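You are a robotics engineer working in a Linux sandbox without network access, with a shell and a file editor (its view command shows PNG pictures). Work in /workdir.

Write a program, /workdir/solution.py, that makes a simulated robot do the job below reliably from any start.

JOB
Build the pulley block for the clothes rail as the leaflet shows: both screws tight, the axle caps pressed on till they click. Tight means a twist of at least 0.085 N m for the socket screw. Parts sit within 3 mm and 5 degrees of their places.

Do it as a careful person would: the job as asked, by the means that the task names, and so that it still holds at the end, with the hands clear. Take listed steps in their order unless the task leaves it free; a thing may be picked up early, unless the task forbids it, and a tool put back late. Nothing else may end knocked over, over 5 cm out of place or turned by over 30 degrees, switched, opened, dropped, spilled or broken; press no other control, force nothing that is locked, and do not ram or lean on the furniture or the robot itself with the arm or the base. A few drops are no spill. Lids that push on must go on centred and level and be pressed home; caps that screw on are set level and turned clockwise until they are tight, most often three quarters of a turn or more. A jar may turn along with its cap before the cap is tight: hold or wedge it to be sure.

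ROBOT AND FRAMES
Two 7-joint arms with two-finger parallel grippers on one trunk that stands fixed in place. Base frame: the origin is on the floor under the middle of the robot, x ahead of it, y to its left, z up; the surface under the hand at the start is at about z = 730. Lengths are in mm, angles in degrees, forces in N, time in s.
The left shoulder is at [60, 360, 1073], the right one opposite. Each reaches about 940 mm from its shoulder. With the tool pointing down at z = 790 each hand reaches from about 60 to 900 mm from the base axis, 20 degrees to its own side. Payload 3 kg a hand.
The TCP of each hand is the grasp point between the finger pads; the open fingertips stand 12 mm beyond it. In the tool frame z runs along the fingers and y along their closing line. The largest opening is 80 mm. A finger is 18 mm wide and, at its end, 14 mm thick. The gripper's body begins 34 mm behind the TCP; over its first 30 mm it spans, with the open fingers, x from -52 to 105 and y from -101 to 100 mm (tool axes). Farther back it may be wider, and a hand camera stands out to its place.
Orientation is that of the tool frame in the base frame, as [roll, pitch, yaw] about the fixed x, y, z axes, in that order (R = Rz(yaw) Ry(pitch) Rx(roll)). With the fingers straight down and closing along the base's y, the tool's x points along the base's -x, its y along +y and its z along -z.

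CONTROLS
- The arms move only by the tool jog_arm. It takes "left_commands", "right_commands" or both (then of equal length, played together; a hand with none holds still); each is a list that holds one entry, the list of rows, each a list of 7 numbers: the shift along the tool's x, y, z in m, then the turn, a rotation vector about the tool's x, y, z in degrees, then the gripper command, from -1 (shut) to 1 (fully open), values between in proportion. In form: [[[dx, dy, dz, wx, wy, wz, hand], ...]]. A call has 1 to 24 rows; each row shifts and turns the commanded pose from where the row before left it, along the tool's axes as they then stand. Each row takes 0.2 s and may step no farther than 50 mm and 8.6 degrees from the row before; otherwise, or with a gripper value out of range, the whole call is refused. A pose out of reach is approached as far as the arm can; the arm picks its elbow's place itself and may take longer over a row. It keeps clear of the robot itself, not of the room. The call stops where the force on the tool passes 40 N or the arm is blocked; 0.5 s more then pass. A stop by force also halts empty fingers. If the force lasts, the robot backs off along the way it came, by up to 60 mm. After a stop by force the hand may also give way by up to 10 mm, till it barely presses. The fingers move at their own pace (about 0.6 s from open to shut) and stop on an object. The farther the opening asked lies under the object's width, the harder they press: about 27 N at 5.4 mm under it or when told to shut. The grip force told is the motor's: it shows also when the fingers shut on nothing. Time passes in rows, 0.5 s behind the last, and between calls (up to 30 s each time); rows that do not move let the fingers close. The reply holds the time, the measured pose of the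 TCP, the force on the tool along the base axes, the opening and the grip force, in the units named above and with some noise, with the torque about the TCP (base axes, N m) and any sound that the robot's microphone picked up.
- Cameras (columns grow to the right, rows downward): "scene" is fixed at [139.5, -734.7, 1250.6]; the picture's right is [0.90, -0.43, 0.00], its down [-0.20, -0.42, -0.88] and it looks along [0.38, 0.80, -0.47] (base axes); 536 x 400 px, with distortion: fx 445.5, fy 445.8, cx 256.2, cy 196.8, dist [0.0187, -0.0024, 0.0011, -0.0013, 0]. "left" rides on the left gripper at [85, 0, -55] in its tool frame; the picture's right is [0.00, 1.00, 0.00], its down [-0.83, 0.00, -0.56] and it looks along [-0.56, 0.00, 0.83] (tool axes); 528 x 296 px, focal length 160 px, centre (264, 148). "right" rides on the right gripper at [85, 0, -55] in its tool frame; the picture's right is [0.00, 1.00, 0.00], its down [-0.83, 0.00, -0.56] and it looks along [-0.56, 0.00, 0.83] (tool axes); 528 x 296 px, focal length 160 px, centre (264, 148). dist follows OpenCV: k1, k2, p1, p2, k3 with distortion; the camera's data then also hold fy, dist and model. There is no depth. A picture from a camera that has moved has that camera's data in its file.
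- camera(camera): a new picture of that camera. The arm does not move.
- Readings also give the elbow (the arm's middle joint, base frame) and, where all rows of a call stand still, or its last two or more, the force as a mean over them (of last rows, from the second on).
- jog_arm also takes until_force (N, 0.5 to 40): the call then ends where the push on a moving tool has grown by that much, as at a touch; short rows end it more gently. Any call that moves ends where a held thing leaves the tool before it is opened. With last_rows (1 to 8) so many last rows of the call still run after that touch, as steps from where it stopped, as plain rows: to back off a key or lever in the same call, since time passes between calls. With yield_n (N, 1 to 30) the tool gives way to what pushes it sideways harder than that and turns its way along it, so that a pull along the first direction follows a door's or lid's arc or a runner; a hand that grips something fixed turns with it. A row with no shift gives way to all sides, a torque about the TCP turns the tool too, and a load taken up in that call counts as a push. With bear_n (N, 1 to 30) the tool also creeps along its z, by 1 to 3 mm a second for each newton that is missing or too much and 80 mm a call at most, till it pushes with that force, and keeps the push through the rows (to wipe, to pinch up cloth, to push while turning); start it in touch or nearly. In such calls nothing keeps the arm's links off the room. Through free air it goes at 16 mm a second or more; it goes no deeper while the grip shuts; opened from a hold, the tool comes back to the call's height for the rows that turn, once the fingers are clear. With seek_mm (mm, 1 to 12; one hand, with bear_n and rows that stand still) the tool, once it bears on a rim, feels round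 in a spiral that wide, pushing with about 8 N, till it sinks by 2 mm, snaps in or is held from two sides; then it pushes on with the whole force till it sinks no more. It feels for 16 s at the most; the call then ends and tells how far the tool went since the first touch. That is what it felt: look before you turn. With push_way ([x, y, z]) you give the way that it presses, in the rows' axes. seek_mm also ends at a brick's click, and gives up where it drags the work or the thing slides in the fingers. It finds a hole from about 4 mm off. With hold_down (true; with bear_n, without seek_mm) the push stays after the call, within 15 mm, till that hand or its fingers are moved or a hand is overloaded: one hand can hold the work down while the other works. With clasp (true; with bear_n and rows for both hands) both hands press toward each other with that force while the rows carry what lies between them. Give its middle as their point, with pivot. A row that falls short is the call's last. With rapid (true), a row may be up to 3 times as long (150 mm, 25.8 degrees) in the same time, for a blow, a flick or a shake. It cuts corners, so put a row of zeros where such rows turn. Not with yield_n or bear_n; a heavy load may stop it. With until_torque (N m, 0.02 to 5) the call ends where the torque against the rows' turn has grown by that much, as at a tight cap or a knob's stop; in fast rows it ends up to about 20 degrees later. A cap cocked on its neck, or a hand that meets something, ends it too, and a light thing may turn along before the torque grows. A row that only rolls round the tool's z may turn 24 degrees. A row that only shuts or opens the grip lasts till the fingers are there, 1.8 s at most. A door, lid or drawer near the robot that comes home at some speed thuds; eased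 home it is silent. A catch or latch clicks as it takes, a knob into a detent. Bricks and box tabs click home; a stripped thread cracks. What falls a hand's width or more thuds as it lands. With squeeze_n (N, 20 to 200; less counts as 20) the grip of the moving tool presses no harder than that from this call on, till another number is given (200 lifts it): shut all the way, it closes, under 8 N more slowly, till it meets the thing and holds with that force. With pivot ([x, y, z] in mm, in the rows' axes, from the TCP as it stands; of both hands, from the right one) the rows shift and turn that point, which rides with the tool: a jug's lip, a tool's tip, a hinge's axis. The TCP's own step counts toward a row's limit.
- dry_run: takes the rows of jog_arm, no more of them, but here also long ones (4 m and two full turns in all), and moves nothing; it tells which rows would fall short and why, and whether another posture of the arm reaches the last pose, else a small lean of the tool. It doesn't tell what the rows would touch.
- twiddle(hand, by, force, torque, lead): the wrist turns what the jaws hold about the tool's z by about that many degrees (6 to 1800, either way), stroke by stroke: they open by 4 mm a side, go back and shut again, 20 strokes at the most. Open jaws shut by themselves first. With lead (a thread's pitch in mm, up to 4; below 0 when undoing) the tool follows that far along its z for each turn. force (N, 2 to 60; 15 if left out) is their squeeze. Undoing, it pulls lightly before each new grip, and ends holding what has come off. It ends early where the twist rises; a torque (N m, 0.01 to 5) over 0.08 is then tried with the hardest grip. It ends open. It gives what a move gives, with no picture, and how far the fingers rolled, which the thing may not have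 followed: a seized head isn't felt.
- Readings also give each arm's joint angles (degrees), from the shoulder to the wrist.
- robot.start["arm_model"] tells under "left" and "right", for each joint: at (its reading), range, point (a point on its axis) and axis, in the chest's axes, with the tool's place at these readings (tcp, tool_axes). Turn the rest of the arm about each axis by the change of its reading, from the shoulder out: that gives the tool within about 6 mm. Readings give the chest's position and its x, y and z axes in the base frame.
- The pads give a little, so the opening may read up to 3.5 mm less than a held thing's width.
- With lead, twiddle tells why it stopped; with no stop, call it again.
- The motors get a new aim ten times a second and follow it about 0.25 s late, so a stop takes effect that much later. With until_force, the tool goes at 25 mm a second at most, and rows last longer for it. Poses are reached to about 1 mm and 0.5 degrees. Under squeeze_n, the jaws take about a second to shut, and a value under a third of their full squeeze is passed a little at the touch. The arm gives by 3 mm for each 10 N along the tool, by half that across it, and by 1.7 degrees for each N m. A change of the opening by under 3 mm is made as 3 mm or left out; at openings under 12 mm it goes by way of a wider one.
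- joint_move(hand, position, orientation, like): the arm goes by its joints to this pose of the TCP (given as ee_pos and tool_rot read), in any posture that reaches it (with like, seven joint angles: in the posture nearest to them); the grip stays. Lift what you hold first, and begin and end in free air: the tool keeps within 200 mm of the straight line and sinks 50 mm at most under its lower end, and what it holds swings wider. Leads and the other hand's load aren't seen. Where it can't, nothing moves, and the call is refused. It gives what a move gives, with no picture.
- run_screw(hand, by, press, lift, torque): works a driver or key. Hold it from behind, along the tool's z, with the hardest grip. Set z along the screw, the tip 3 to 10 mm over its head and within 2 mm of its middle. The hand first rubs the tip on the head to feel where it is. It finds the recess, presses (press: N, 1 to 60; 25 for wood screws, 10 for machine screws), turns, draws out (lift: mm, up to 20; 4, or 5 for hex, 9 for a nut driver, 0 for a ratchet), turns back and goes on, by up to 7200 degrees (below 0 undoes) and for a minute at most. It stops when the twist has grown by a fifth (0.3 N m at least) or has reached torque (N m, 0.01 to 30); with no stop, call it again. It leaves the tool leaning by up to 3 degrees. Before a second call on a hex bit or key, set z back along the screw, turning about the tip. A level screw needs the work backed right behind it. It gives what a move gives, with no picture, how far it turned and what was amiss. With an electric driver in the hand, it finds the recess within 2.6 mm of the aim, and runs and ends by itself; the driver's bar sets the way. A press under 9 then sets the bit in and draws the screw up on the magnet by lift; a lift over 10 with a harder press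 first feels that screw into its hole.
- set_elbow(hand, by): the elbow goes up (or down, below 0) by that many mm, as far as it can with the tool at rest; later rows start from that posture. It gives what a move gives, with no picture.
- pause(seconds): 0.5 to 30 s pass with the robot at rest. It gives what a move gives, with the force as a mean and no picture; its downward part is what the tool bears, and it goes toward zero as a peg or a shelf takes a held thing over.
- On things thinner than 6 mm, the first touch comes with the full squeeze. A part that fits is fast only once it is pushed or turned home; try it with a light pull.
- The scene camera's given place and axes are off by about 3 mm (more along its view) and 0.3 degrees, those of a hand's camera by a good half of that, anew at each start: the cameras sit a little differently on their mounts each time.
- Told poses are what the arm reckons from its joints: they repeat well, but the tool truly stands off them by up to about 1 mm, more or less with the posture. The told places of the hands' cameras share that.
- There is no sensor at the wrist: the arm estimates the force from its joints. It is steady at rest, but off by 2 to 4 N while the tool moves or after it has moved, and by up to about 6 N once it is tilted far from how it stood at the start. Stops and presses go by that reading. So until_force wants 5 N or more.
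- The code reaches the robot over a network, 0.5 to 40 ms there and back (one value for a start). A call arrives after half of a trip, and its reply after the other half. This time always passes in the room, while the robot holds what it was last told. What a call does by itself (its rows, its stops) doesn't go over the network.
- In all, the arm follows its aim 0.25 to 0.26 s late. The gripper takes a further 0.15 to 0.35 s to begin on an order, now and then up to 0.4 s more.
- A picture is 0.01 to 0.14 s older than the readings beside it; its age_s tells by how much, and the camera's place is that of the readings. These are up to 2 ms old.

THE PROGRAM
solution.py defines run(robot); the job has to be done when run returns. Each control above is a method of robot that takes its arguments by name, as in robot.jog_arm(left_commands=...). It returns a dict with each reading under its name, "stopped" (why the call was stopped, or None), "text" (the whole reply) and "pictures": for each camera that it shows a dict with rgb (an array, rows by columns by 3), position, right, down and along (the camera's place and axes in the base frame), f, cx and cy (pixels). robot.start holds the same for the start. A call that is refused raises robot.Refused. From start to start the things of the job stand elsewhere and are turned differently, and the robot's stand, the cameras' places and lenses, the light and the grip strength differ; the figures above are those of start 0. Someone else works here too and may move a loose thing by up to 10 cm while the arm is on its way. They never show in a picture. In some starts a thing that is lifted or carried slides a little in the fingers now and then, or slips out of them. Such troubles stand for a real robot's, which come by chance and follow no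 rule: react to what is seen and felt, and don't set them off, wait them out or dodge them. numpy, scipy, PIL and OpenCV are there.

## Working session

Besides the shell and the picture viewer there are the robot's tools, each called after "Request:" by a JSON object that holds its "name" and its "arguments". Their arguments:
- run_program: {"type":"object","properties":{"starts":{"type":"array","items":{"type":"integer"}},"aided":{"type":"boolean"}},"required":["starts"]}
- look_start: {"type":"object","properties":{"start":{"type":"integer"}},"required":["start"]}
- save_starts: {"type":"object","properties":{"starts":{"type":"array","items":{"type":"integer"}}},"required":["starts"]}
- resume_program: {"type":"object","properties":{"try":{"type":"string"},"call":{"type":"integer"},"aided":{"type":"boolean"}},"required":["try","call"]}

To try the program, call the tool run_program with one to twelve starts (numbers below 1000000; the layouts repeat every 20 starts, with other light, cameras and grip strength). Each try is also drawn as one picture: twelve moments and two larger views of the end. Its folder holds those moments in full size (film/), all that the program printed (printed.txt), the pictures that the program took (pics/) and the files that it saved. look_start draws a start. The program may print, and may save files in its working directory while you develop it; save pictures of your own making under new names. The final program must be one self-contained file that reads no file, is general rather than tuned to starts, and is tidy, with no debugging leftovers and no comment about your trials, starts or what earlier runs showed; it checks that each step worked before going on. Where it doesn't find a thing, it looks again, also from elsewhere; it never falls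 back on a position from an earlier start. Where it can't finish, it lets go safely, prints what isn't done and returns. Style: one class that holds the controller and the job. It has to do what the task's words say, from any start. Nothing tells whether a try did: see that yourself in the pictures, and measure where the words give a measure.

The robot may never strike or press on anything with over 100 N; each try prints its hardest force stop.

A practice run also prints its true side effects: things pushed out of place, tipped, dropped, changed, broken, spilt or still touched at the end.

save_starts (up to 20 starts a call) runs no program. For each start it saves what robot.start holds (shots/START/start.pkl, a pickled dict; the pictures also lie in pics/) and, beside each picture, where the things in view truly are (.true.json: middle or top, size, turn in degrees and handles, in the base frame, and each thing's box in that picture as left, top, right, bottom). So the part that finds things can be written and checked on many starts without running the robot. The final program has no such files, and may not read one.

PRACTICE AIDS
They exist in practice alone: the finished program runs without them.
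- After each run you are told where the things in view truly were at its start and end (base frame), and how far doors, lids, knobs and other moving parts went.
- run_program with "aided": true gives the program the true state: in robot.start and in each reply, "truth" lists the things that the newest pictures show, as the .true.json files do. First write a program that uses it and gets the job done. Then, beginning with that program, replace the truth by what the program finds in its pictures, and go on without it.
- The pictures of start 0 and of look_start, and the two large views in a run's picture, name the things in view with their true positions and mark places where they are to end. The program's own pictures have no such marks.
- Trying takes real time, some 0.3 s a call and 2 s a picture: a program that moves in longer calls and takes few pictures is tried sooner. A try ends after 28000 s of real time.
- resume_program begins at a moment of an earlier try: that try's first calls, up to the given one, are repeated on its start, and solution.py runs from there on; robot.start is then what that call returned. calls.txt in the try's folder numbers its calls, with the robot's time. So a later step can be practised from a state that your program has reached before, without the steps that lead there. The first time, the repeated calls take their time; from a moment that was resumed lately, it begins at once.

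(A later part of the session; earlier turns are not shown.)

```bash
cd /workdir/dev; cat p1.py
```

```text
"""Builds the pulley block for the clothes rail. Lengths are in mm and angles in degrees."""
import itertools
from types import SimpleNamespace as Record

import cv2
import numpy as np
from scipy.ndimage import distance_transform_edt, maximum_filter1d
from scipy.spatial.distance import cdist
from scipy.spatial.transform import Rotation


TABLE, BOARD = 730, 742


def pose(position=(0, 0, 0), yaw=0, pitch=0, roll=0):
    matrix = np.eye(4)
    matrix[:3, :3] = Rotation.from_euler('xyz', [roll, pitch, yaw], degrees=True).as_matrix()
    matrix[:3, 3] = position
    return matrix


def carry(matrix, points):
    return np.asarray(points, float) @ matrix[:3, :3].T + matrix[:3, 3]


def nudged(matrix, change):
    """Shift a pose (mm) and turn it about its own origin (degrees), in the outer frame's axes."""
    result = matrix.copy()
    result[:3, :3] = Rotation.from_rotvec(change[3:6], degrees=True).as_matrix() @ matrix[:3, :3]
    result[:3, 3] += change[:3]
    return result


def offset(start, end):
    """The change by which one pose is nudged into another."""
    turn = Rotation.from_matrix(end[:3, :3] @ start[:3, :3].T).as_rotvec(degrees=True)
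    return np.r_[end[:3, 3] - start[:3, 3], turn]


def slab(x, y, z, radius=0):
    """An upright prism with rounded corners, given by its spans."""
    return (np.mean(x), np.mean(y), np.ptp(x) / 2, np.ptp(y) / 2, radius, *z)


def disc(radius, z, x=0, y=0):
    return (x, y, radius, radius, radius, *z)


def prism_distance(prisms, points, longer=0):
    x, y, half_x, half_y, radius, low, high = prisms.T
    dx = np.abs(points[..., 0, None] - x) - half_x + radius
    dy = np.abs(points[..., 1, None] - y) - half_y + radius
    side = np.hypot(np.maximum(dx, 0), np.maximum(dy, 0)) + np.minimum(np.maximum(dx, dy), 0) - radius
    end = np.maximum(low - points[..., 2, None], points[..., 2, None] - high) - longer
    return (np.hypot(np.maximum(side, 0), np.maximum(end, 0)) + np.minimum(np.maximum(side, end), 0)).min(-1)


def distance(body, points):
    """Signed distance of points, in the body's own frame, from its surface."""
    outside = prism_distance(body.solids, points)
    if len(body.holes):
        return np.maximum(outside, -prism_distance(body.holes, points, longer=0.5))
    return outside


def outline(prism, spacing):
    """Points round a prism's foot and the directions of its rim there."""
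    x, y, half_x, half_y, radius, low, _ = prism
    angles = np.radians([np.linspace(a, a + 90, 13) for a in (0, 90, 180, 270)])
    corners = np.array([[1, 1], [-1, 1], [-1, -1], [1, -1]]) * [half_x - radius, half_y - radius]
    path = (corners[:, None] + radius * np.stack([np.cos(angles), np.sin(angles)], -1)).reshape(-1, 2)
    path = np.vstack([path, path[:1]]) + [x, y]
    length = np.r_[0, np.cumsum(np.linalg.norm(np.diff(path, axis=0), axis=1))]
    count = max(12, int(length[-1] / spacing))
    marks = (np.arange(count) + 0.5) * length[-1] / count
    behind, ahead = (np.stack([np.interp(marks + d, length, path[:, 0]), np.interp(marks + d, length, path[:, 1]),
                               np.full(count, low)], -1) for d in (-0.2, 0.2))
    return (behind + ahead) / 2, (ahead - behind) * length[-1] / count / 0.4


def shape(solids, holes=(), spacing=1.5, **facts):
    """A body of upright prisms with prisms cut out of it, and points along all their rims."""
    body = Record(solids=np.array(solids, float), holes=np.array(holes, float).reshape(-1, 7), spacing=spacing, **facts)
    body.outlines = [(prism, *outline(prism, spacing)) for prism in [*body.solids, *body.holes]]
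    body.rims = np.vstack([points + [0, 0, lift] for prism, points, _ in body.outlines for lift in (0, prism[6] - prism[5])])
    body.steps = np.vstack([steps for _, _, steps in body.outlines for _ in range(2)])
    on_surface = np.abs(distance(body, body.rims)) < 0.2
    body.rims, body.steps = body.rims[on_surface], body.steps[on_surface]
    body.radius = np.linalg.norm(body.rims, axis=1).max()
    return body


def visible_edges(body, to_camera):
    """The rims and upright contours of a body that a camera can see: points and steps along them."""
    eye = np.linalg.inv(to_camera)[:3, 3]
    points, steps = [body.rims], [body.steps]
    for x, y, half_x, half_y, radius, low, high in body.solids:
        corners = np.array([[1, 1], [-1, 1], [-1, -1], [1, -1]]) * [half_x - radius, half_y - radius] + [x, y]
        if radius:
            rays = eye[:2] - corners
            gaps = np.maximum(np.linalg.norm(rays, axis=1), radius)
            angles = np.arctan2(rays[:, 1], rays[:, 0]) + np.outer([1, -1], np.arccos(radius / gaps))
            corners = np.unique((corners + radius * np.stack([np.cos(angles), np.sin(angles)], -1)).reshape(-1, 2), axis=0)
        count = max(1, round((high - low) / body.spacing))
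        heights = low + (np.arange(count) + 0.5) * (high - low) / count
        lines = np.array([[*corner, z] for corner in corners for z in heights])
        lines = lines[np.abs(distance(body, lines)) < 0.05]
        points.append(lines)
        steps.append(np.tile([0, 0, (high - low) / count], (len(lines), 1)))
    points, steps = np.vstack(points), np.vstack(steps)
    rays = eye - points
    rays /= np.linalg.norm(rays, axis=1, keepdims=True)
    marks = np.r_[0.6, np.arange(1.5, min(2 * body.radius, 45), 1.5)]
    seen = distance(body, points[:, None] + rays[:, None] * marks[:, None]).min(1) > -0.1
    return points[seen], steps[seen]


def pixels(view, points):
    """Where points in the camera's frame lie in the picture."""
    return points[..., :2] / np.maximum(points[..., 2:], 1) * view.focal + view.centre


def sample(image, spots):
    flat = spots.reshape(-1, spots.shape[-2], 2).astype(np.float32)
    values = cv2.remap(image, flat, None, cv2.INTER_LINEAR, borderMode=cv2.BORDER_CONSTANT)
    return values.reshape(spots.shape[:-1] + image.shape[2:])


def heights_at(terrain, points):
    rows = np.clip(np.rint(points[..., 0]).astype(int), 0, terrain.shape[0] - 1)
    columns = np.clip(np.rint(points[..., 1]).astype(int) + terrain.shape[1] // 2, 0, terrain.shape[1] - 1)
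    return terrain[rows, columns]


def prism_corners(prism):
    foot = outline(prism, 3)[0]
    return np.vstack([foot, foot + [0, 0, prism[6] - prism[5]]])


def stamp(terrain, body, place):
    """Raise the terrain, a map of heights with a cell for each square millimetre, to cover a body."""
    for prism in body.solids:
        points = carry(place, prism_corners(prism))
        cells = np.rint(points[:, 1::-1] + [terrain.shape[1] // 2, 0]).astype(np.int32)
        low, high = np.clip([cells.min(0), cells.max(0) + 1], [[0], [1]], np.array(terrain.shape[::-1]) - [[1], [0]])
        patch = terrain[low[1]:high[1], low[0]:high[0]]
        cover = cv2.fillConvexPoly(np.zeros_like(patch), cv2.convexHull((cells - low).astype(np.int32)), points[:, 2].max())
        np.maximum(patch, cover, out=patch)


def hide(mask, view, points):
    """Blank the part of a picture that some points in the base frame enclose."""
    spots = pixels(view, carry(np.linalg.inv(view.camera), points))
    cv2.fillConvexPoly(mask, cv2.convexHull(np.clip(np.rint(spots), -4000, 4000).astype(np.int32)), 0)


def hide_body(mask, view, body, place, margin):
    for prism in body.solids:
        hide(mask, view, carry(place, prism_corners(prism + margin * np.array([0, 0, 1, 1, 1, -1, 1]))))


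def drawn_edges(view, body, to_camera, terrain=None):
    """Visible edge points of a body with their pixels, normals and weights in the picture."""
    points, steps = visible_edges(body, to_camera)
    spots = pixels(view, carry(to_camera, points))
    along = pixels(view, carry(to_camera, points + steps)) - spots
    lengths = np.linalg.norm(along, axis=1) + 1e-6
    normals = along[:, ::-1] * [1, -1] / lengths[:, None]
    overlap = np.exp(-0.5 * cdist(spots, spots, 'sqeuclidean') / 1.2 ** 2) * (normals @ normals.T) ** 2 @ lengths
    weights = lengths / np.maximum(1, overlap / 3)
    if terrain is not None:
        world = carry(view.camera @ to_camera, points)
        rays = world[:, None] + (view.camera[:3, 3] - world)[:, None] * np.linspace(0.005, 0.6, 50)[:, None]
        weights = weights * (heights_at(terrain, rays) < rays[..., 2] + 2).all(1)
    return Record(points=points, spots=spots, normals=normals, weights=weights)


def ramp(values, low, high):
    return np.clip((values - low) / (high - low), 0, 1)


def colour_maps(view, board_colour):
    """How much each pixel looks like each of the parts' materials, judged against the board."""
    logs = np.log(view.image + 6) - board_colour
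    red, blue = logs[..., 0] - logs[..., 1], logs[..., 2] - logs[..., 1]
    window = int(np.clip(75 * view.focal / (view.camera[2, 3] - TABLE), 20, 100)) * 2 + 1
    around = np.log(cv2.medianBlur(view.image.astype(np.uint8), window) + 6.0) - board_colour
    bright = logs[..., 1] - around[..., 1]
    neutral = ramp(np.abs(red - blue), 0.4, 0.2) * ramp(np.abs(red + blue - 0.1), 0.3, 0.2)
    unlike = np.linalg.norm(logs - around - bright[..., None], axis=2)
    maps = {'red': ramp(red + blue, 0.25, 0.45) * ramp(red, 0.3, 0.5),
            'blue': ramp(blue, 0.14, 0.28),
            'yellow': np.maximum(ramp(red + blue, -0.05, -0.25), ramp(bright, 0.5, 0.8) * ramp(red + blue, 0.06, 0)),
            'white': ramp(bright, 0.15, 0.4) * neutral,
            'black': ramp(bright, -0.15, -0.45) * neutral,
            'steel': np.maximum(ramp(np.abs(bright), 0.1, 0.3), ramp(unlike, 0.05, 0.12)) * neutral,
            'wood': ramp(bright, 0.1, 0.3) * ramp(red - blue, 0.15, 0.25)}
    return {name: values.astype(np.float32) for name, values in maps.items()}


def edge_support(views, body, place, shifts=np.zeros((1, 3)), reach=1.0, terrain=None):
    """For each shift of a body, the share of its edges in view that the pictures show, and their length."""
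    shown, length = np.zeros(len(shifts)), np.zeros(len(shifts))
    for view in views:
        to_view = np.linalg.inv(view.camera)
        edges = drawn_edges(view, body, to_view @ place, terrain)
        spots = pixels(view, carry(to_view, carry(place, edges.points) + shifts[:, None]))
        sides = spots + reach * edges.normals, spots - reach * edges.normals
        first, second = (sample(view.image, side) for side in sides)
        contrast = (((first - second) / (first + second + 20)) ** 2).sum(-1)
        support = contrast / (contrast + 0.12 ** 2 * reach)
        if view.colours:
            support *= 0.5 + 0.5 * np.maximum(*(sample(view.colours[body.colour], side) for side in sides))
        weights = edges.weights * (sample(view.clear, spots) > 0.99)
        shown += (support * weights).sum(1)
        length += weights.sum(1)
    return shown / (length + 10), length


def fit_edges(pairs, relative, spread, widths=(2.0, 1.0, 0.7), terrain=None):
    """Find the parameters under which the bodies' edges lie on the pictures' edges.

    pairs: (view, body); relative(parameters): each body's pose in its camera; spread: how far
    each parameter may be off; widths: the search range of each round, in pixels.
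    """
    spread = np.asarray(spread, float)
    free = np.flatnonzero(spread)
    found = np.zeros(len(spread))
    for width in widths:
        offsets = np.arange(-3 * width - 1, 3 * width + 1.01, 0.25)
        moved = [relative(found + 0.01 * spread[k] * np.eye(len(spread))[k]) for k in free]
        slopes, profiles, weights = [], [], []
        for index, ((view, body), to_camera) in enumerate(zip(pairs, relative(found))):
            edges = drawn_edges(view, body, to_camera, terrain)
            slopes.append(np.stack([((pixels(view, carry(poses[index], edges.points)) - edges.spots) * edges.normals).sum(1)
                                    for poses in moved], 1) * 100)
            colours = sample(view.image, edges.spots[:, None] + edges.normals[:, None] * offsets[:, None])
            rises = (colours[:, 4:] - colours[:, :-4]) / (colours.mean(1, keepdims=True) + 10)
            profiles.append(np.linalg.norm(rises, axis=2))
            weights.append(edges.weights * (sample(view.clear, edges.spots) > 0.99))
        slopes, profiles, weights = np.vstack(slopes), np.vstack(profiles), np.concatenate(weights)
        offsets, before = offsets[2:-2], found[free] / spread[free]
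        change = np.zeros(len(free))
        for _ in range(12):
            near = np.exp(-0.5 * ((offsets - (slopes @ change)[:, None]) / width) ** 2)
            votes = (profiles / 0.12) ** 4 * near + 1e-9
            targets = votes @ offsets / votes.sum(1)
            strength = (profiles * near).max(1)
            trust = weights * strength ** 2 / (strength ** 2 + 0.15 ** 2)
            trust = trust / (1 + ((targets - slopes @ change) / width) ** 2) / width ** 2 * 0.2
            change = np.linalg.solve((slopes.T * trust) @ slopes + np.eye(len(free)), slopes.T @ (trust * targets) - before)
        found[free] += change * spread[free]
    return found


def lean_of(place):
    """The angle between a pose's z axis and the vertical."""
    return np.degrees(np.arccos(np.clip(place[2, 2], -1, 1)))


def grid(span, step):
    marks = np.arange(-(span // step), span // step + 1) * step
    return np.array([(x, y, 0.0) for x in marks for y in marks])


def settle_on_edges(views, body, place, spread, terrain):
    """Refine a pose; gives it with the share and the length of its edges that the pictures show."""
    spread = [*spread[:5], 0 if body.round and lean_of(place) % 180 < 1 else spread[5]]
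    change = fit_edges([(view, body) for view in views],
                       lambda change: [np.linalg.inv(view.camera) @ nudged(place, change) for view in views],
                       spread, terrain=terrain)
    place = nudged(place, change)
    share, length = edge_support(views, body, place, terrain=terrain)
    return Record(body=body, place=place, middle=carry(place, body.middle), share=share[0],
                  merit=(share[0] - 0.3) * length[0] ** 0.5, seat=None, level=not spread[3])


def confirm(views, body, place, terrain, span=3):
    """Find a body within a few millimetres of a pose that it is expected to have."""
    shifts = grid(span, 1)
    best = shifts[np.argmax(edge_support(views, body, place, shifts, terrain=terrain)[0])]
    return settle_on_edges(views, body, nudged(place, [*best, 0, 0, 0]), [2, 2, 0.5, 0, 0, 3], terrain)


def recognise(views, body, near, terrain, span, axis=None):
    """Find how a body rests near a point: standing, lying, upside down or leaning on something. Its axis may be known."""
    rests, leans = body.rests, body.leans
    if axis is not None:
        along = pose(yaw=np.degrees(np.arctan2(axis[1], axis[0])), pitch=np.degrees(np.arccos(axis[2])))
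        rests, leans = [rest for rest in rests if abs(rest[:3, 2] @ axis) > 0.97], [along, along @ pose(pitch=180)]
    ground = cv2.erode(terrain, np.ones((5, 5)))
    uneven = np.ptp(heights_at(terrain, near + grid(body.radius + 3, 3))) > 3
    step = np.mean([np.linalg.norm(view.camera[:3, 3] - near) / view.focal for view in views]) * 1.5
    shifts, guesses = grid(span, step), []
    for stable, attitude in [(True, a) for a in rests] + [(False, a) for a in leans if uneven or not rests]:
        rims, places = carry(attitude, body.rims), near - carry(attitude, body.middle) + shifts
        places[:, 2] = (heights_at(ground, rims[::2] + places[:, None]) - rims[::2, 2]).max(1)
        place = nudged(attitude, [*np.median(places, 0), 0, 0, 0])
        share, length = edge_support(views, body, place, places - place[:3, 3], reach=1.8)
        merits = (share - 0.3) * length ** 0.5
        guesses.append((merits.max(), stable, nudged(attitude, [*places[np.argmax(merits)], 0, 0, 0])))
    guesses.sort(key=lambda guess: -guess[0])
    fits = [settle_on_edges(views, body, place, [3, 3, 0.5, 0, 0, 8], terrain)
            for _, _, place in [guess for guess in guesses if guess[1]][:4]]
    for _, _, place in [guess for guess in guesses if not guess[1]][:4]:
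        fit = settle_on_edges(views, body, place, [3, 3, 3, 8, 8, 8], terrain)
        fit.merit *= 0.92
        if all(abs(lean_of(fit.place) - lean_of(rest)) > 8 for rest in rests):
            fits.append(fit)
    fits.sort(key=lambda fit: -fit.merit)
    fits[0].rivals = fits[1:]  # DEV
    return fits[0]


def fit_held(view, body, tool, hold):
    """How a thing sits in the fingers, from a picture: it may have slid down between the pads and tilted."""
    pads, slides = tool @ pose((0, 0, 5)), np.r_[0, np.arange(2.5, 12.5, 0.5)]
    shares, lengths = edge_support([view], body, tool @ hold, np.outer(slides, [0, 0, -1]))
    slide = slides[np.argmax(shares * (lengths + 10) / (lengths[0] + 10) + 0.05 * (slides == 0))]
    guess = np.linalg.inv(pads) @ raised(tool @ hold, -slide)
    change = fit_edges([(view, body)], lambda change: [np.linalg.inv(view.camera) @ pads @ nudged(np.eye(4), change) @ guess],
                       [0.7, 0.7, 0.5, 2, 2, 0] if slide else [0.7, 0.7, 0, 0, 0, 0], (2, 1.4, 1, 0.7))
    return np.linalg.inv(tool) @ pads @ nudged(np.eye(4), change) @ guess


def fit_tip(view, body, tool, hold, slack):
    """How a thin rod sits in the fingers, from where a picture shows its tip.

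    The rod is told by being unlike its background, as its highlight would pass for an edge. A swing
    toward or away from the camera is harder to see than one across, and counts only beyond a slack angle.
    """
    logs = np.log(view.image + 6) - np.log(cv2.medianBlur(np.uint8(view.image), 15) + 6.0)
    bright = logs.mean(2)
    unlike = np.float32(np.tanh(np.hypot(np.linalg.norm(logs - bright[..., None], axis=2) / 0.12, bright / 0.5)))
    to_camera, (radius, end) = np.linalg.inv(view.camera) @ tool, body.tip
    pivot, tip = carry(hold, [(0, 0, body.grip), (0, 0, end)])
    ways = np.array([np.cross(hold[:3, 2], [0, 1, 0]), [0, 1, 0]])
    swings = np.mgrid[-9:10:0.2, -4:4:0.2].reshape(2, -1).T
    around = np.mgrid[-6:6.1:0.5, -6:6.1:0.5].reshape(2, -1).T
    outside = np.hypot(around[:, 0], 1.3 * np.minimum(around[:, 1], 0)) - radius * view.focal / carry(to_camera, tip)[2]
    pattern = -outside * np.exp(-0.5 * (outside / 1.2) ** 2) * np.where(around[:, 1] > 0, 0.4, 1)
    pattern /= np.where(pattern > 0, pattern[pattern > 0].sum(), -pattern[pattern < 0].sum())
    likeness = sample(unlike, pixels(view, carry(to_camera, tip + swings @ ways))[:, None] + around) @ pattern
    swing = swings[np.argmax(likeness - 0.001 * (swings ** 2).sum(1))]
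    fit_tip.last = swing, likeness.max()  # DEV
    angles = np.degrees(swing / (body.grip - end))
    turn = np.cross(angles * (np.abs(angles) > [slack, 0.95]) @ ways, hold[:3, 2])
    return nudged(pose(pivot), [0, 0, 0, *turn]) @ pose(-pivot) @ hold


def news_in(view, earlier):
    """How much each pixel of a picture differs from an earlier one that was taken from about the same place."""
    rows, columns = np.indices(view.clear.shape)
    rays = np.dstack([(np.dstack([columns, rows]) - view.centre) / view.focal, np.ones(rows.shape)])
    spots = pixels(earlier, carry(np.linalg.inv(earlier.camera) @ view.camera, 230 * rays))
    now, before, window = np.log(view.image + 6), np.log(sample(earlier.image, spots) + 6), np.ones((3, 3))
    now -= cv2.medianBlur(np.uint8(np.clip(128 + 100 * (now - before), 0, 255)), 41) / np.float32(100) - 1.28
    change = np.maximum(now - cv2.dilate(before, window), cv2.erode(before, window) - now).max(2)
    return ramp(change, 0.04, 0.14) * view.clear * sample(earlier.clear, spots)


def favour_news(view, earlier):
    """Play down the colours in a picture wherever an earlier one showed the same."""
    news = cv2.dilate(news_in(view, earlier), np.ones((3, 3)))
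    view.colours = {name: colour * (0.25 + 0.75 * news) for name, colour in view.colours.items()}


def trace_rod(views, earlier, near, terrain, chance):
    """The middle and the axis of a short rod that some pictures show and earlier ones do not, by a random search."""
    news = [cv2.GaussianBlur(news_in(*pair), (0, 0), 1.2) for pair in zip(views, earlier)]
    ground = cv2.erode(terrain, np.ones((3, 3)))

    def votes(points):
        return sum(sample(change, pixels(view, carry(np.linalg.inv(view.camera), points))) for view, change in zip(views, news))

    cells = np.stack([near + grid(260, 3)] * 3)
    cells[..., 2] = heights_at(ground, cells) + [[4], [13], [23]]
    cells = cells.reshape(-1, 3)[np.argsort(-votes(cells).ravel())[:150]]
    rods = np.hstack([cells.repeat(150, 0), chance.normal(size=(22500, 3))])
    for scatter in 4, 3, 2, 1.5, 1, 0.6, 0.3, 0:
        rods[:, 3:] /= np.linalg.norm(rods[:, 3:], axis=1, keepdims=True)
        axes = rods[:, None, :3] + rods[:, None, 3:] * np.linspace(-22, 22, 15)[:, None]
        gaps = (axes[..., 2] - heights_at(ground, axes)).min(1) - 1 - 4 * np.hypot(rods[:, 3], rods[:, 4])
        scores = votes(axes).mean(1) - 0.1 * np.maximum(np.abs(gaps) - 1.5, 0)
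        rods = rods[np.argsort(-scores)[:150]].repeat(30, 0)
        rods += scatter * chance.normal(size=rods.shape) * [1, 1, 1, 0.05, 0.05, 0.05]
    trace_rod.last = news, scores.max()  # DEV
    return rods[0, :3], rods[0, 3:]


def colour_peaks(views, body, area, known, count):
    """The cells of an area (rows by columns of base points, 3 mm apart) most like a body in colour."""
    total, seen = np.zeros(area.shape[:2], np.float32), np.zeros(area.shape[:2], np.float32)
    for view in views:
        colour = view.colours[body.colour].copy()
        for other in known:
            if other.body.colour == body.colour:
                hide_body(colour, view, other.body, other.place, 2.5)
        spots = pixels(view, carry(np.linalg.inv(view.camera), area))
        weight = sample(view.clear, spots) / (((area - view.camera[:3, 3]) ** 2).sum(-1) / 300 ** 2)
        total += sample(colour, spots) * weight
        seen += weight
    likeness = total / (seen + 0.05) * (area[..., 2] < 800)
    size = min(body.radius, 25) / 3
    likeness = cv2.GaussianBlur(likeness, (0, 0), 0.55 * size) - 0.5 * cv2.GaussianBlur(likeness, (0, 0), 1.5 * size)
    peaks = []
    while len(peaks) < count and likeness.max() > 0.06:
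        peaks.append(area[np.unravel_index(np.argmax(likeness), likeness.shape)])
        likeness[np.linalg.norm(area - peaks[-1], axis=2) < 1.3 * body.radius] = 0
    return peaks


def best_views(views, point):
    """The pictures in the order of how well they show a point."""
    def drawback(view):
        spot = pixels(view, carry(np.linalg.inv(view.camera), [point]))
        return np.linalg.norm(view.camera[:3, 3] - point) + 1000 * (sample(view.clear, spot)[0] < 0.9)
    return sorted(views, key=drawback)


def hand_view(shot, tool, width, mount, board_colour):
    """A hand camera's picture with the camera's pose and a mask of what the fingers leave clear."""
    told = pose(shot['position'])
    told[:3, :3] = Rotation.from_matrix(np.stack([shot['right'], shot['down'], shot['along']], 1)).as_matrix()
    view = Record(image=cv2.GaussianBlur(np.float32(shot['rgb']), (0, 0), 0.6), focal=shot['f'],
                  centre=np.array([shot['cx'], shot['cy']]) - 0.5, tool=tool, told=told, camera=told @ mount, colours=None)
    view.clear = np.zeros(view.image.shape[:2], np.float32)
    view.clear[2:-16, 2:-2] = 1
    for side in 1, -1:
        finger = [[x, side * (width / 2 + y), z] for x in (-11, 11) for y, z in ((-1, 13), (17, 13), (-1, -36), (30, -36))]
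        hide(view.clear, view, carry(tool, finger))
    if board_colour is not None:
        view.colours = colour_maps(view, board_colour)
    return view


def colour_of(views, points):
    """The median hue that the pictures show at some points, as logarithms against green."""
    logs = []
    for view in views:
        spots = pixels(view, carry(np.linalg.inv(view.camera), points))
        logs.append(np.log(sample(view.image, spots) + 6)[sample(view.clear, spots) > 0.99])
    logs = np.vstack(logs)
    return np.median(logs - logs[:, 1:2], 0)
```

```bash
cd /workdir/dev; cat p_shapes.py p_hand.py p_bench.py
```

```text
def attitudes(leans, step=20, turn=360):
    return [pose(yaw=yaw, pitch=lean) for lean in leans for yaw in (range(0, turn, step) if lean % 180 else [0])]


def part(name, colour, solids, holes, **facts):
    """A thing that the robot handles.

    rests and leans: how it may lie on level and on uneven ground; grip: the height on its axis at which
    it is held; width: what the fingers span there; spins: the yaws of the hand on it; turns: the yaws in
    which it fits; stands: whether it keeps upright by itself; two_ended: whether either end may be up;
    tip: the radius and the height of a thin end; clear: the share of its edges that a good picture shows;
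    play: how far from its seat it may seem to be.
    """
    usual = dict(middle=(0, 0, 0), round=True, spins=range(0, 360, 15), turns=range(0, 360, 15), stands=True, two_ended=False, tip=None,
                 clear=0.42, play=2.5)
    return shape(solids, holes, name=name, colour=colour, **{**usual, **facts})


def sheave(name, colour, radius):
    return part(name, colour, [disc(radius, (5.7, 7.5)), disc(radius, (-7.5, -5.7)), disc(radius - 6, (-5.7, 5.7))],
                [disc(8.2, (-7.5, 7.5))], rests=attitudes([0]) + attitudes([90], 15, 180), leans=attitudes([15, 30, 48], 30),
                grip=1.5, width=2 * radius, two_ended=True)


PLATE = slab((-26, 26), (-87, 91), (-6, 6), 14)
AXLE_HOLES = [disc(5.2, (-6, 6), y=25), disc(5.2, (-6, 6), y=-25)]
LOWER_CHEEK = part('lower cheek', 'black', [PLATE],
                   AXLE_HOLES + [disc(3, (-6, 2), y=71), disc(3, (-6, 2), y=-65), disc(10.5, (2, 6), y=-65),
                                 slab((-15.3, 15.3), (55.3, 87.5), (2, 6))], spacing=2, round=False)
UPPER_CHEEK = part('upper cheek', 'wood', [PLATE], AXLE_HOLES + [disc(3.3, (-6, 6), y=71), disc(3.3, (-6, 6), y=-65)],
                   rests=[pose(yaw=yaw) for yaw in range(-88, 89, 4)],
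                   leans=[pose((0, 0, 0), yaw, *tilt) for yaw in range(-48, 49, 6) for size in (-30, -12, 12, 30) for tilt in ((size, 0), (0, size))],
                   spacing=2, round=False, grip=-2, width=52, spins=(90, 270), turns=[0])
AXLE = part('axle', 'steel', [disc(5, (-22, 22)), disc(4, (-23, 23))], [], rests=attitudes([0, 90], 10, 180), leans=attitudes([40, 55, 72], 15),
            grip=10, width=10, stands=False, two_ended=True)
SCREW = part('socket screw', 'steel', [disc(3, (-23, 17)), disc(5, (17, 23))], [disc(2.6, (19, 23))],
             rests=attitudes([0, 87, 180], 10), leans=attitudes([40, 55, 70, 105, 120, 135], 15), grip=19.3, width=10, stands=False,
             tip=(3, -22), clear=0.33, play=4.5)
BUSH = part('flanged bush', 'yellow', [disc(12, (-8.75, -6.75)), disc(8, (-6.75, 8.75))], [disc(5.2, (-8.75, 8.75))],
            rests=attitudes([0, 104, 180]), leans=attitudes([20, 40, 75, 140], 30), grip=2.25, width=16)
LARGE_SHEAVE = sheave('large sheave', 'white', 25)
SMALL_SHEAVE = sheave('small sheave', 'red', 20)
SPACER = part('spacer', 'blue', [disc(9.8, (-11, 11))], [disc(3.3, (-11, 11))], rests=attitudes([0]) + attitudes([90], 15, 180),
              leans=attitudes([25, 60], 30), grip=5, width=19.6, two_ended=True)
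CAP = part('axle cap', 'black', [disc(9.3, (-6.5, 4.5)), disc(8, (4.5, 6.5))], [disc(5, (-6.5, 3))],
           rests=attitudes([0, 90, 180]), leans=attitudes([30, 60, 120, 150], 30), grip=2, width=18.6)
EYE = part('hanging eye', 'blue', [slab((-15, 15), (-15, 15), (-11, 11)), disc(15, (-3.5, 3.5), y=32.5)],
           [disc(3.3, (-11, 11)), disc(8, (-3.5, 3.5), y=32.5)],
           rests=[pose(yaw=yaw, pitch=pitch) for yaw in range(0, 360, 15) for pitch in (0, 90)],
           leans=[pose(yaw=yaw, roll=roll) for yaw in range(0, 360, 15) for roll in (-17, 20)],
           middle=(0, 11, 0), round=False, grip=6, width=30, spins=range(0, 360, 90), turns=[0])
DRIVER = part('hex screwdriver', 'yellow', [disc(13.2, (-26.5, 35)), disc(10.8, (35, 40)), disc(2.2, (-98, -26.5))], [],
              rests=attitudes([86], 10), leans=attitudes([60, 72, 100, 112], 10), grip=10, width=27, spins=np.arange(22.5, 360, 45),
              stands=False, tip=(2.4, -96.3), play=8)
DRIVER_TIP = (0, 0, -98)

# The bench's frame has its origin on the floor under the middle between the lower cheek's axle holes.
FIXTURES = Record(solids=np.array(
    [slab((-215, 155), (-289, 291), (TABLE, BOARD)),
     slab((-39, 39), (-45, 46), (BOARD, 748)), slab((-9, 9), (-96, 100), (BOARD, 748)), slab((82, 114), (-72, 75), (BOARD, 752)),
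     slab((-95, -10), (153, 179), (BOARD, 762)), slab((-45, 35), (-177, -151), (BOARD, 762)), slab((50, 80), (-269, -239), (BOARD, 790))]
    + [slab((178 + (z - TABLE) / 2, 330), (-340, 340), (z, z + 5)) for z in range(TABLE, 995, 5)]))
CHEEKS = [(LOWER_CHEEK, (0, 0, 748)), (UPPER_CHEEK, (98, 0, 758))]
RACKED = [(AXLE, (-25, 166, 769)), (AXLE, (-80, 166, 769)), (SCREW, (-30, -164, 769)), (SCREW, (20, -164, 769)), (DRIVER, (65, -254, 844))]
LOOSE = [EYE, LARGE_SHEAVE, SMALL_SHEAVE, SPACER, BUSH, BUSH, CAP, CAP]
STACK = [(AXLE, (0, 25, 769)), (AXLE, (0, -25, 769)), (BUSH, (0, 25, 762.75)), (BUSH, (0, -25, 762.75)),
         (LARGE_SHEAVE, (0, 25, 763.5)), (SMALL_SHEAVE, (0, -25, 763.5)), (EYE, (0, 71, 761)), (SPACER, (0, -65, 761))]
COVER_SEAT = (0, 0, 778)
SCREW_SEATS = [(0, 71, 772.5), (0, -65, 772.5)]
CAP_SEATS = [(0, 25, 792), (0, -25, 792)]
TIGHT_HEAD = 790
SIDES = {'left': 1, 'right': -1}
DOWN = np.diag([-1.0, 1, -1, 1])
CAMERA_IN_HAND = (85, 0, -55)
FINGERTIP = 12


def tool_pose(position, yaw=0, pitch=0, roll=0):
    """The pose of a hand. Without turns it points down with its camera toward the robot; pitch raises the camera."""
    return pose(position, yaw, pitch, roll) @ DOWN


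def raised(place, height):
    return nudged(place, [0, 0, height, 0, 0, 0])


def hop(count):
    """A small step aside for a repeated try; the steps fill a growing disc."""
    return 0.65 * count ** 0.5 * np.array([np.cos(2.4 * count), np.sin(2.4 * count), 0, 0, 0, 0])


def reach_to(hand, point):
    return np.hypot(point[0] - 60, point[1] - 360 * SIDES[hand])


def easy_yaw(hand, point):
    """The yaw at a point that leaves the wrist in the middle of its range."""
    return np.degrees(np.arctan2(point[1] - 360 * SIDES[hand], point[0] - 60)) - 45 * SIDES[hand]


def tool_angles(hand, tool):
    """Yaw, pitch and roll of a hand, the yaw counted on through the wrist's range."""
    axes = tool @ DOWN
    yaw, pitch, roll = np.degrees(np.arctan2([axes[1, 0], -axes[2, 0], axes[2, 1]], [axes[0, 0], np.hypot(*axes[:2, 0]), axes[2, 2]]))
    easy = easy_yaw(hand, tool[:3, 3])
    return np.array([easy + (yaw - easy + 180) % 360 - 180, pitch, roll])


def box_points(x, y, z, spacing):
    axes = [np.linspace(low, high, int(np.ceil((high - low) / spacing)) + 1) for low, high in (x, y, z)]
    points = np.stack(np.meshgrid(*axes), -1).reshape(-1, 3)
    return points[((points == points.min(0)) | (points == points.max(0))).any(1)]


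GRIPPER = np.vstack([box_points((-25, 25), (-104, 104), (-110, -32), 9), box_points((-54, -20), (-27, 27), (-82, -42), 8),
                     box_points((20, 108), (-20, 20), (-102, -46), 8), box_points((-36, 36), (-94, 94), (-152, -106), 12),
                     *(outline(disc(radius, (z, z)), 12)[0] for radius, z in
                       [(48, -98), (48, -125), (48, -150), (48, -175), (110, -190), (110, -230), (110, -270)])])


def hand_points(shut, opened):
    """Points all over a hand whose fingers travel between two openings."""
    finger = np.vstack([box_points((-9, 9), (shut / 2, opened / 2 + 14), (-10, 12), 4),
                        box_points((-11, 11), (shut / 2, opened / 2 + 26), (-34, -10), 6)])
    return np.vstack([GRIPPER, finger, finger * [1, -1, 1]])


def clearance(terrain, points, place):
    """How far the points of something at a pose are above the terrain."""
    points = carry(place, points)
    return (points[:, 2] - heights_at(terrain, points)).min()


def widened(terrain, margin):
    return cv2.dilate(terrain, np.ones((2 * margin + 1, 2 * margin + 1)))


def room_on(free):
    """For each cell of a terrain, how far it is from the nearest one that is not free."""
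    return distance_transform_edt(free[::4, ::4]).repeat(4, 0).repeat(4, 1) * 4
def match_bench(view):
    """The bench's frame, from the dark and the light cheek side by side in a picture; None if they are not in it."""
    xs, ys = np.meshgrid(np.arange(250, 900, 2.0), np.arange(-450, 450, 2.0), indexing='ij')
    area = np.stack([xs, ys, 0 * xs + 759], -1)
    spots = pixels(view, carry(np.linalg.inv(view.camera), area))
    plan, clear = np.log(sample(view.image.mean(2), spots) + 6), sample(view.clear, spots) > 0.99
    plan[~clear] = np.median(plan[clear])
    plan -= cv2.blur(plan, (41, 41))
    window, matches = grid(110, 2).reshape(111, 111, 3), []
    for yaw in range(-45, 46, 3):
        local = carry(pose(yaw=-yaw), window) + [49, 0, 0]
        masks = [np.float32(distance(body, local - [*home[:2], 0]) < 0) for body, home in CHEEKS]
        dark, light = (cv2.filter2D(np.clip(plan, -0.3, 0.3), -1, mask / mask.sum()) for mask in masks)
        _, score, _, (column, row) = cv2.minMaxLoc(np.minimum(-dark, light))
        matches.append((score, pose([*area[row, column, :2], 0], yaw) @ pose((-49, 0, 0))))
    frame = max(matches, key=lambda match: match[0])[1]
    frame = nudged(frame, fit_edges([(view, body) for body, _ in CHEEKS],
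                                    lambda change: [np.linalg.inv(view.camera) @ nudged(frame, change) @ pose(home) for _, home in CHEEKS],
                                    [5, 5, 0, 0, 0, 3], (3, 2, 1)))
    share = min(edge_support([view], body, frame @ pose(home))[0][0] for body, home in CHEEKS)
    match_bench.score = share  # DEV
    return frame if share > 0.48 else None


def fit_mount(views, frame):
    """How a camera is off its told pose, and the bench's frame, from pictures of the cheeks."""
    def poses(values):
        return [nudged(frame, [*values[6:8], 0, 0, 0, values[8]]) @ pose(CHEEKS[0][1]),
                nudged(frame, [*values[9:12], 0, 0, values[12]]) @ pose(CHEEKS[1][1])]

    def relative(values):
        return [np.linalg.inv(view.told @ nudged(np.eye(4), values[:6])) @ place for view in views for place in poses(values)]

    values = fit_edges([(view, body) for view in views for body, _ in CHEEKS], relative,
                       [2, 2, 2, 0.2, 0.2, 0.2, 3, 3, 1, 3, 3, 0.1, 1], (3, 2, 1, 0.7, 0.7))
    return nudged(np.eye(4), values[:6]), raised(poses(values)[0], -CHEEKS[0][1][2])
```

```bash
cd /workdir/dev; cat devlog.py; cat ed.py; cat lg.sh dr.sh; cat x_rods.py; cat smoke.py; ls ../runs 2>/dev/null | tail -5; ls .. 
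```

```text
import pickle as _pickle, time as _time, traceback as _tb


def _install_logging():
    L = open('log.txt', 'w', buffering=1)
    S = Record(n=0, truth={}, b=None, pics=[], crops=[], depth=0, t0=_time.process_time())
    np.set_printoptions(suppress=True, precision=1, linewidth=200)
    def log(*a): print('%4d %6.1f' % (S.n, S.b.reading['clock']), *a, file=L)
    def things(r):
        T = r.get('truth')
        return [] if T is None else T['things'] if isinstance(T, dict) else T
    def truth_of(name, p):
        c = [t for t in S.truth.values() if t['name'] == name]
        if not c: return ''
        t = min(c, key=lambda t: np.linalg.norm(np.array(t['centre']) - p))
        return 'truth-est %s tilt %d yaw %d' % (np.array(t['centre']) - p, t['tilt'], t['yaw'])
    def centre(body, place): return carry(place, {'hanging eye': (0, 16.25, 0), 'hex screwdriver': (0, 0, -29), 'upper cheek': (0, 2, 0), 'lower cheek': (0, 2, 0)}.get(body.name, (0, 0, 0)))
    class Spy:
        def __init__(s, r): s.r = r; s.start = r.start; s.Refused = r.Refused
        def __getattr__(s, name):
            def call(**kw):
                S.n += 1
                if S.b.reading['clock'] > LIMIT: raise TimeoutError('dev limit')
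                r = getattr(s.r, name)(**kw); b = S.b; h = b.hand
                if things(r): S.truth = dict(enumerate(things(r)))
                extra = ' | '.join(l for l in r['text'].split('\n') if not l.startswith(('left', 'right', 'chest', 'clock', 'truth')))
                if name == 'jog_arm':
                    b.reading = r; held = ''
                    if b.held: held = 'HELD ' + truth_of(b.held.thing.body.name, centre(b.held.thing.body, b.tool() @ b.held.hold))
                    log('  jog', h[0], len(kw[h + '_commands'][0]), {k: v for k, v in kw.items() if 'comm' not in k} or '', np.array(r[h + '_ee_pos']), tool_angles(h, b.tool()),
                        'F', r[h + '_contact_force'], 'Mz', r[h + '_moment'][2], 'w', r[h + '_width'], held, extra[:110])
                elif name == 'camera':
                    S.pics.append(dict(n=S.n, hand=h, tool=b.tool(), width=b.read('width'), mount=b.mount[h], colour=b.board_colour.get(h), truth=things(r),
                                       shot={k: v for k, v in r['pictures'][h].items() if k != 'rgb'}, frame=b.frames.get(h),
                                       held=b.held and (b.held.thing.body.name, b.held.hold), things=[(t.body.name, t.place) for t in b.things]))
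                    log('  pic', len(S.pics) - 1, h)
                else: log('  ' + name, {k: v for k, v in r.items() if k not in ('text', 'truth', 'pictures')}, r['text'][:300])
                return r
            return call
    def crop(views, fit, title):
        for view in views[-3:]:
            e = drawn_edges(view, fit.body, np.linalg.inv(view.camera) @ fit.place)
            if not len(e.spots): continue
            c = (e.spots.max(0) + e.spots.min(0)) / 2; k = min(4, 150 / (np.ptp(e.spots, axis=0).max() + 12))
            M = np.float32([[-k, 0, 80 + k * c[0]], [0, -k, 80 + k * c[1]]])
            im = (255 * np.clip(cv2.warpAffine(view.image, M, (160, 160), flags=cv2.INTER_CUBIC) / 255, 0, 1) ** 0.65).astype(np.uint8)
            for u in (e.spots @ M[:, :2].T + M[:, 2])[::2]:
                if 0 <= u[0] < 159 and 0 <= u[1] < 159: im[int(u[1] + .5), int(u[0] + .5)] = (255, 0, 255)
            cv2.putText(im, '%d %s %.2f' % (S.n, title, fit.share), (1, 11), 0, .38, (0, 255, 255), 1)
            S.crops.append(im)
    def wrap_fit(name):
        f = globals()[name]
        def g(views, body, *a, **k):
            t = _time.process_time(); fit = f(views, body, *a, **k); p = centre(body, fit.place)
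            log('   ', name, len(views), body.name, p, 'moved', (fit.place - a[0])[:3, 3] if name == 'confirm' else '', 'lean %.0f share %.2f merit %.1f' % (lean_of(fit.place), fit.share, fit.merit),
                [(round(lean_of(g.place)), round(float(g.merit), 1)) for g in getattr(fit, 'rivals', [])[:3]] or '', truth_of(body.name, p), '%.1fs' % (_time.process_time() - t))
            if fit.share > .3 or name == 'confirm': crop(views if name != 'confirm' or len(views) < 3 else [], fit, name[:3])
            return fit
        globals()[name] = g
    wrap_fit('confirm'); wrap_fit('recognise')
    def wrap(name, after=None):
        f = getattr(PulleyBuilder, name)
        def g(b, *a, **k):
            log(name.upper(), b.hand, *[getattr(x, 'name', None) or getattr(getattr(x, 'body', None), 'name', None) or (x if isinstance(x, (tuple, str)) else '') for x in a])
            try: r = f(b, *a, **k)
            except Exception as e:
                if not getattr(e, 'seen', 0): log('SNAG', repr(e)); e.seen = 1
                raise
            if after: after(b, r, *a)
            return r
        setattr(PulleyBuilder, name, g)
    for name in ('fit', 'run_in', 'tighten', 'return_driver', 'press', 'find', 'insert', 'set_down', 'check_seated', 'spot_loose_parts', 'cover', 'search', 'drag', 'overlook'): wrap(name)
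    def wrap_held():
        f = fit_held
        def g(view, body, tool, hold):
            H = f(view, body, tool, hold); P = tool @ H; tip = [0, 0, body.solids[:, 5].min()]; sh = edge_support([view], body, P)[0][0]
            log('    sight', body.name, 'tip', (carry(P, tip) - carry(tool @ hold, tip)), 'lean %.1f share %.2f' % (lean_of(P), sh), truth_of(body.name, centre(body, P)))
            crop([view], Record(body=body, place=P, share=sh), 'held'); return H
        globals()['fit_held'] = g
        f2 = fit_tip
        def g2(view, body, tool, hold, slack):
            H = f2(view, body, tool, hold, slack); P = tool @ H
            log('    tip', body.name, g2.last[0], '%.2f' % g2.last[1], 'slack', slack, 'lean %.1f' % lean_of(P), truth_of(body.name, centre(body, P)))
            crop([view], Record(body=body, place=P, share=g2.last[1]), 'tip'); return H
        globals()['fit_tip'] = g2
    wrap_held()
    def wrap_trace():
        f = trace_rod
        def g(*a):
            p, ax = f(*a); log('    trace', p, 'lean %.0f yaw %.0f score %.2f' % (np.degrees(np.arccos(abs(ax[2]))), np.degrees(np.arctan2(ax[1], ax[0])), g.last[1]), truth_of('axle', p), truth_of('socket screw', p)); return p, ax
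        globals()['trace_rod'] = g
    wrap_trace()
    wrap('sight', lambda b, r, target, *a, **k: log('    host', offset(target, r)[[0, 1, 5]]))
    wrap('take', lambda b, r, thing, ways, views: log('  ways', len(ways), ways and ('cost %.0f' % ways[0].cost, tool_angles(b.hand, ways[0].tool), tool_angles(b.hand, ways[0].target @ np.linalg.inv(ways[0].hold)), 'lean %.0f' % lean_of(ways[0].target))))
    wrap('calibrate', lambda b, r: log('  mount', b.mount[b.hand][:3, 3], 'frame', b.frame()[:2, 3], '%.2f' % np.degrees(b.frame()[1, 0]), truth_of('lower cheek', carry(b.frame(), (0, 2, 748))), 'score', match_bench.score))
    def run(robot):
        b = S.b = PulleyBuilder(Spy(robot)); b.log = log; b.S = S
        try: MAIN(b)
        except Exception: log(_tb.format_exc()); print(_tb.format_exc()[-300:])
        finally:
            log('END cpu %.0f' % (_time.process_time() - S.t0))
            _pickle.dump(S.pics, open('pics.pkl', 'wb'))
            for k in range(0, len(S.crops), 60):
                c = S.crops[k:k + 60]; c += [c[0] * 0] * (-len(c) % 10)
                cv2.imwrite('crops%d.jpg' % (k // 60), np.vstack([np.hstack(c[i:i + 10]) for i in range(0, len(c), 10)])[..., ::-1])
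    globals()['run'] = run


LIMIT = 1500
PulleyBuilder.ATTEMPTS = 4
def MAIN(b): b.build()


_install_logging()
def sub(path, old, new):
    s=open(path).read(); assert s.count(old)==1,(path,old,s.count(old)); open(path,'w').write(s.replace(old,new))
def between(path,a,b,new):
    s=open(path).read(); i=s.index(a); j=s.index(b,i); open(path,'w').write(s[:i]+new+s[j:])
#!/bin/bash
# lg.sh RUN FROM TO
awk -v a=$2 -v b=$3 '$1>=a && $1<=b' /workdir/runs/$1/log.txt | grep -v -E "  pic |dry_run" | sed -e "s/{'bear_n': 8}/B/; s/{'until_force': \([0-9]*\)}/U\1/; s/HELD truth-est/H/; s/truth-est/T/; s/  */ /g; s/jog //; s/stopped in row.*/STOP/; s/ Mz [-0-9.]* / /; s/array//g; s/ lean 0 / /; s/ [0-9.]*s$//; s/\[ /[/g" | cut -c1-${4:-170}
#!/bin/bash
# dr.sh RUN NAME LINES : log after the drop of NAME
n=$(grep -E "DROP $2|$2 slipped" /workdir/runs/$1/log.txt | head -1 | awk '{print $1}')
/workdir/dev/lg.sh $1 $n 9999 400 | grep -E "recognise|confirm|SNAG|ways|DRAG|SEARCH|SET_DOWN|INSERT" | sed -e "s/$2//; s/moved \[[^]]*\]//; s/moved//; s/\[(.*)\] T/T/; s/RuntimeError//; s/recognise/rec/; s/confirm/con/; s/share //; s/merit //; s/  */ /g" | cut -d' ' -f2,4- | awk '!(/^[0-9]+ rec/ && / 0\.[0-2][0-9] -?[0-9]/)' | cut -c1-110 | head -${3:-12}
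def MAIN(b):
    global LIMIT
    rng = np.random.default_rng(int(b.robot.start['pictures']['scene']['rgb'].sum()))
    plan, jog, out = [], b.jog, []
    def drop(rows, **options):
        name = b.held and b.held.thing.body.name
        if name in plan and not options and len(rows) > 2 and np.abs(np.array(rows)[:, :2]).sum() > 40:
            plan.remove(name); k = int(rng.integers(0, min(len(rows), 21))); held = b.held
            b.log('DROP', name, k, len(rows))
            rows = [list(r) for r in rows[:k + 3]]
            for r in rows[k:]: r[6] = min(80, held.width + 16)
            b.held = None; jog(rows); jog([[0] * 6 + [min(80, held.width + 16)]]); 
            b.opening[b.hand] = min(80, held.width + 16)
            held.thing.near = carry(b.tool() @ held.hold, held.thing.body.middle)
            held.thing.near[2] = heights_at(b.terrain(), held.thing.near) + 8
            raise RuntimeError(f'DRILL the {name} slipped')
        return jog(rows, **options)
    b.jog = drop
    def step(title, *a, drops=None):
        global LIMIT
        t = b.reading['clock']; LIMIT = t + 330; ok = False
        if drops: plan.append(drops)
        try:
            with __import__('contextlib').redirect_stdout(__import__('io').StringIO()): ok = b.persist(title, *a)
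        except TimeoutError: b.log('TIMEOUT')
        except Exception: b.log(_tb.format_exc())
        if drops or not ok: out.append('%s:%s(%d s, %d)' % (title, 'ok' if ok else 'FAIL', b.reading['clock'] - t, b.attempt))
        LIMIT = b.reading['clock'] + 100
        if not ok and b.held:
            held, b.held = b.held, None
            b.travel(tool_pose((330, 400 * SIDES[b.hand], 800))); b.set_fingers(60)
        return ok
    PulleyBuilder.ATTEMPTS = 6
    step('prepare', b.prepare)
    a, s = rng.integers(0, 2, 2)
    for k in 0, 1: step('axle', b.fit, *STACK[k], drops='axle' if k == a else None)
    for k in 6, 7: step('part', b.fit, *STACK[k])
    if step('cover', b.cover):
        for k in range(s + 1):
            if step('screw', b.fit, SCREW, SCREW_SEATS[k], drops='socket screw' if k == s else None) and k < s: step('run', b.run_in, SCREW_SEATS[k])
    def carry_driver():
        driver = b.thing(DRIVER)
        if not b.held: b.fetch(driver, driver.home)
        b.travel(tool_pose(carry(b.frame(), (0, -65, 905)), easy_yaw(b.hand, carry(b.frame(), (0, -65, 905))) + 70))
    if step('driver', carry_driver, drops='hex screwdriver'): step('return', b.return_driver)
    print(*out)
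"""smoke.py: runs ../solution.py's MAIN (dev build) on the mock, with the logging, in /tmp/smoke"""
import os,sys,runpy,importlib.util
import mock
from mock import *
Ls=layouts(); spec=importlib.util.spec_from_file_location('sol','../solution.py'); sol=importlib.util.module_from_spec(spec)
src=open('../solution.py').read(); head,tail=src.split('import pickle as _pickle',1)
m=Mock(Ls[int(sys.argv[1])],0,1); b=attach(m); os.makedirs('/tmp/smoke',exist_ok=True); os.chdir('/tmp/smoke')
rd=m.read
def read(*a):
    r=rd(*a); r.update({h+'_contact_force':[0,0,0] for h in SIDES}); return r
m.read=read; m.start=read(None); m.start['pictures']={'scene':{'rgb':np.full(3,int(sys.argv[1]))}}
core.PulleyBuilder=type(b); core.match_bench.score=0
tail=tail.replace("def crop(views, fit, title):","def crop(views, fit, title):\n        return").replace("    wrap_held()\n","").replace("    wrap_trace()\n","")
exec('import pickle as _pickle'+tail,vars(core)); core.run(m)
print(os.popen("grep -E 'DROP|SNAG|Error|TIMEOUT|END' log.txt | cut -c1-120 | head -20").read())
021_start141
021_start142
021_start143
022_start142
023_start142
a.png
b.png
dev
layouts.txt
m0.png
m1.png
pics
runs
shots
solution.py
start0
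```

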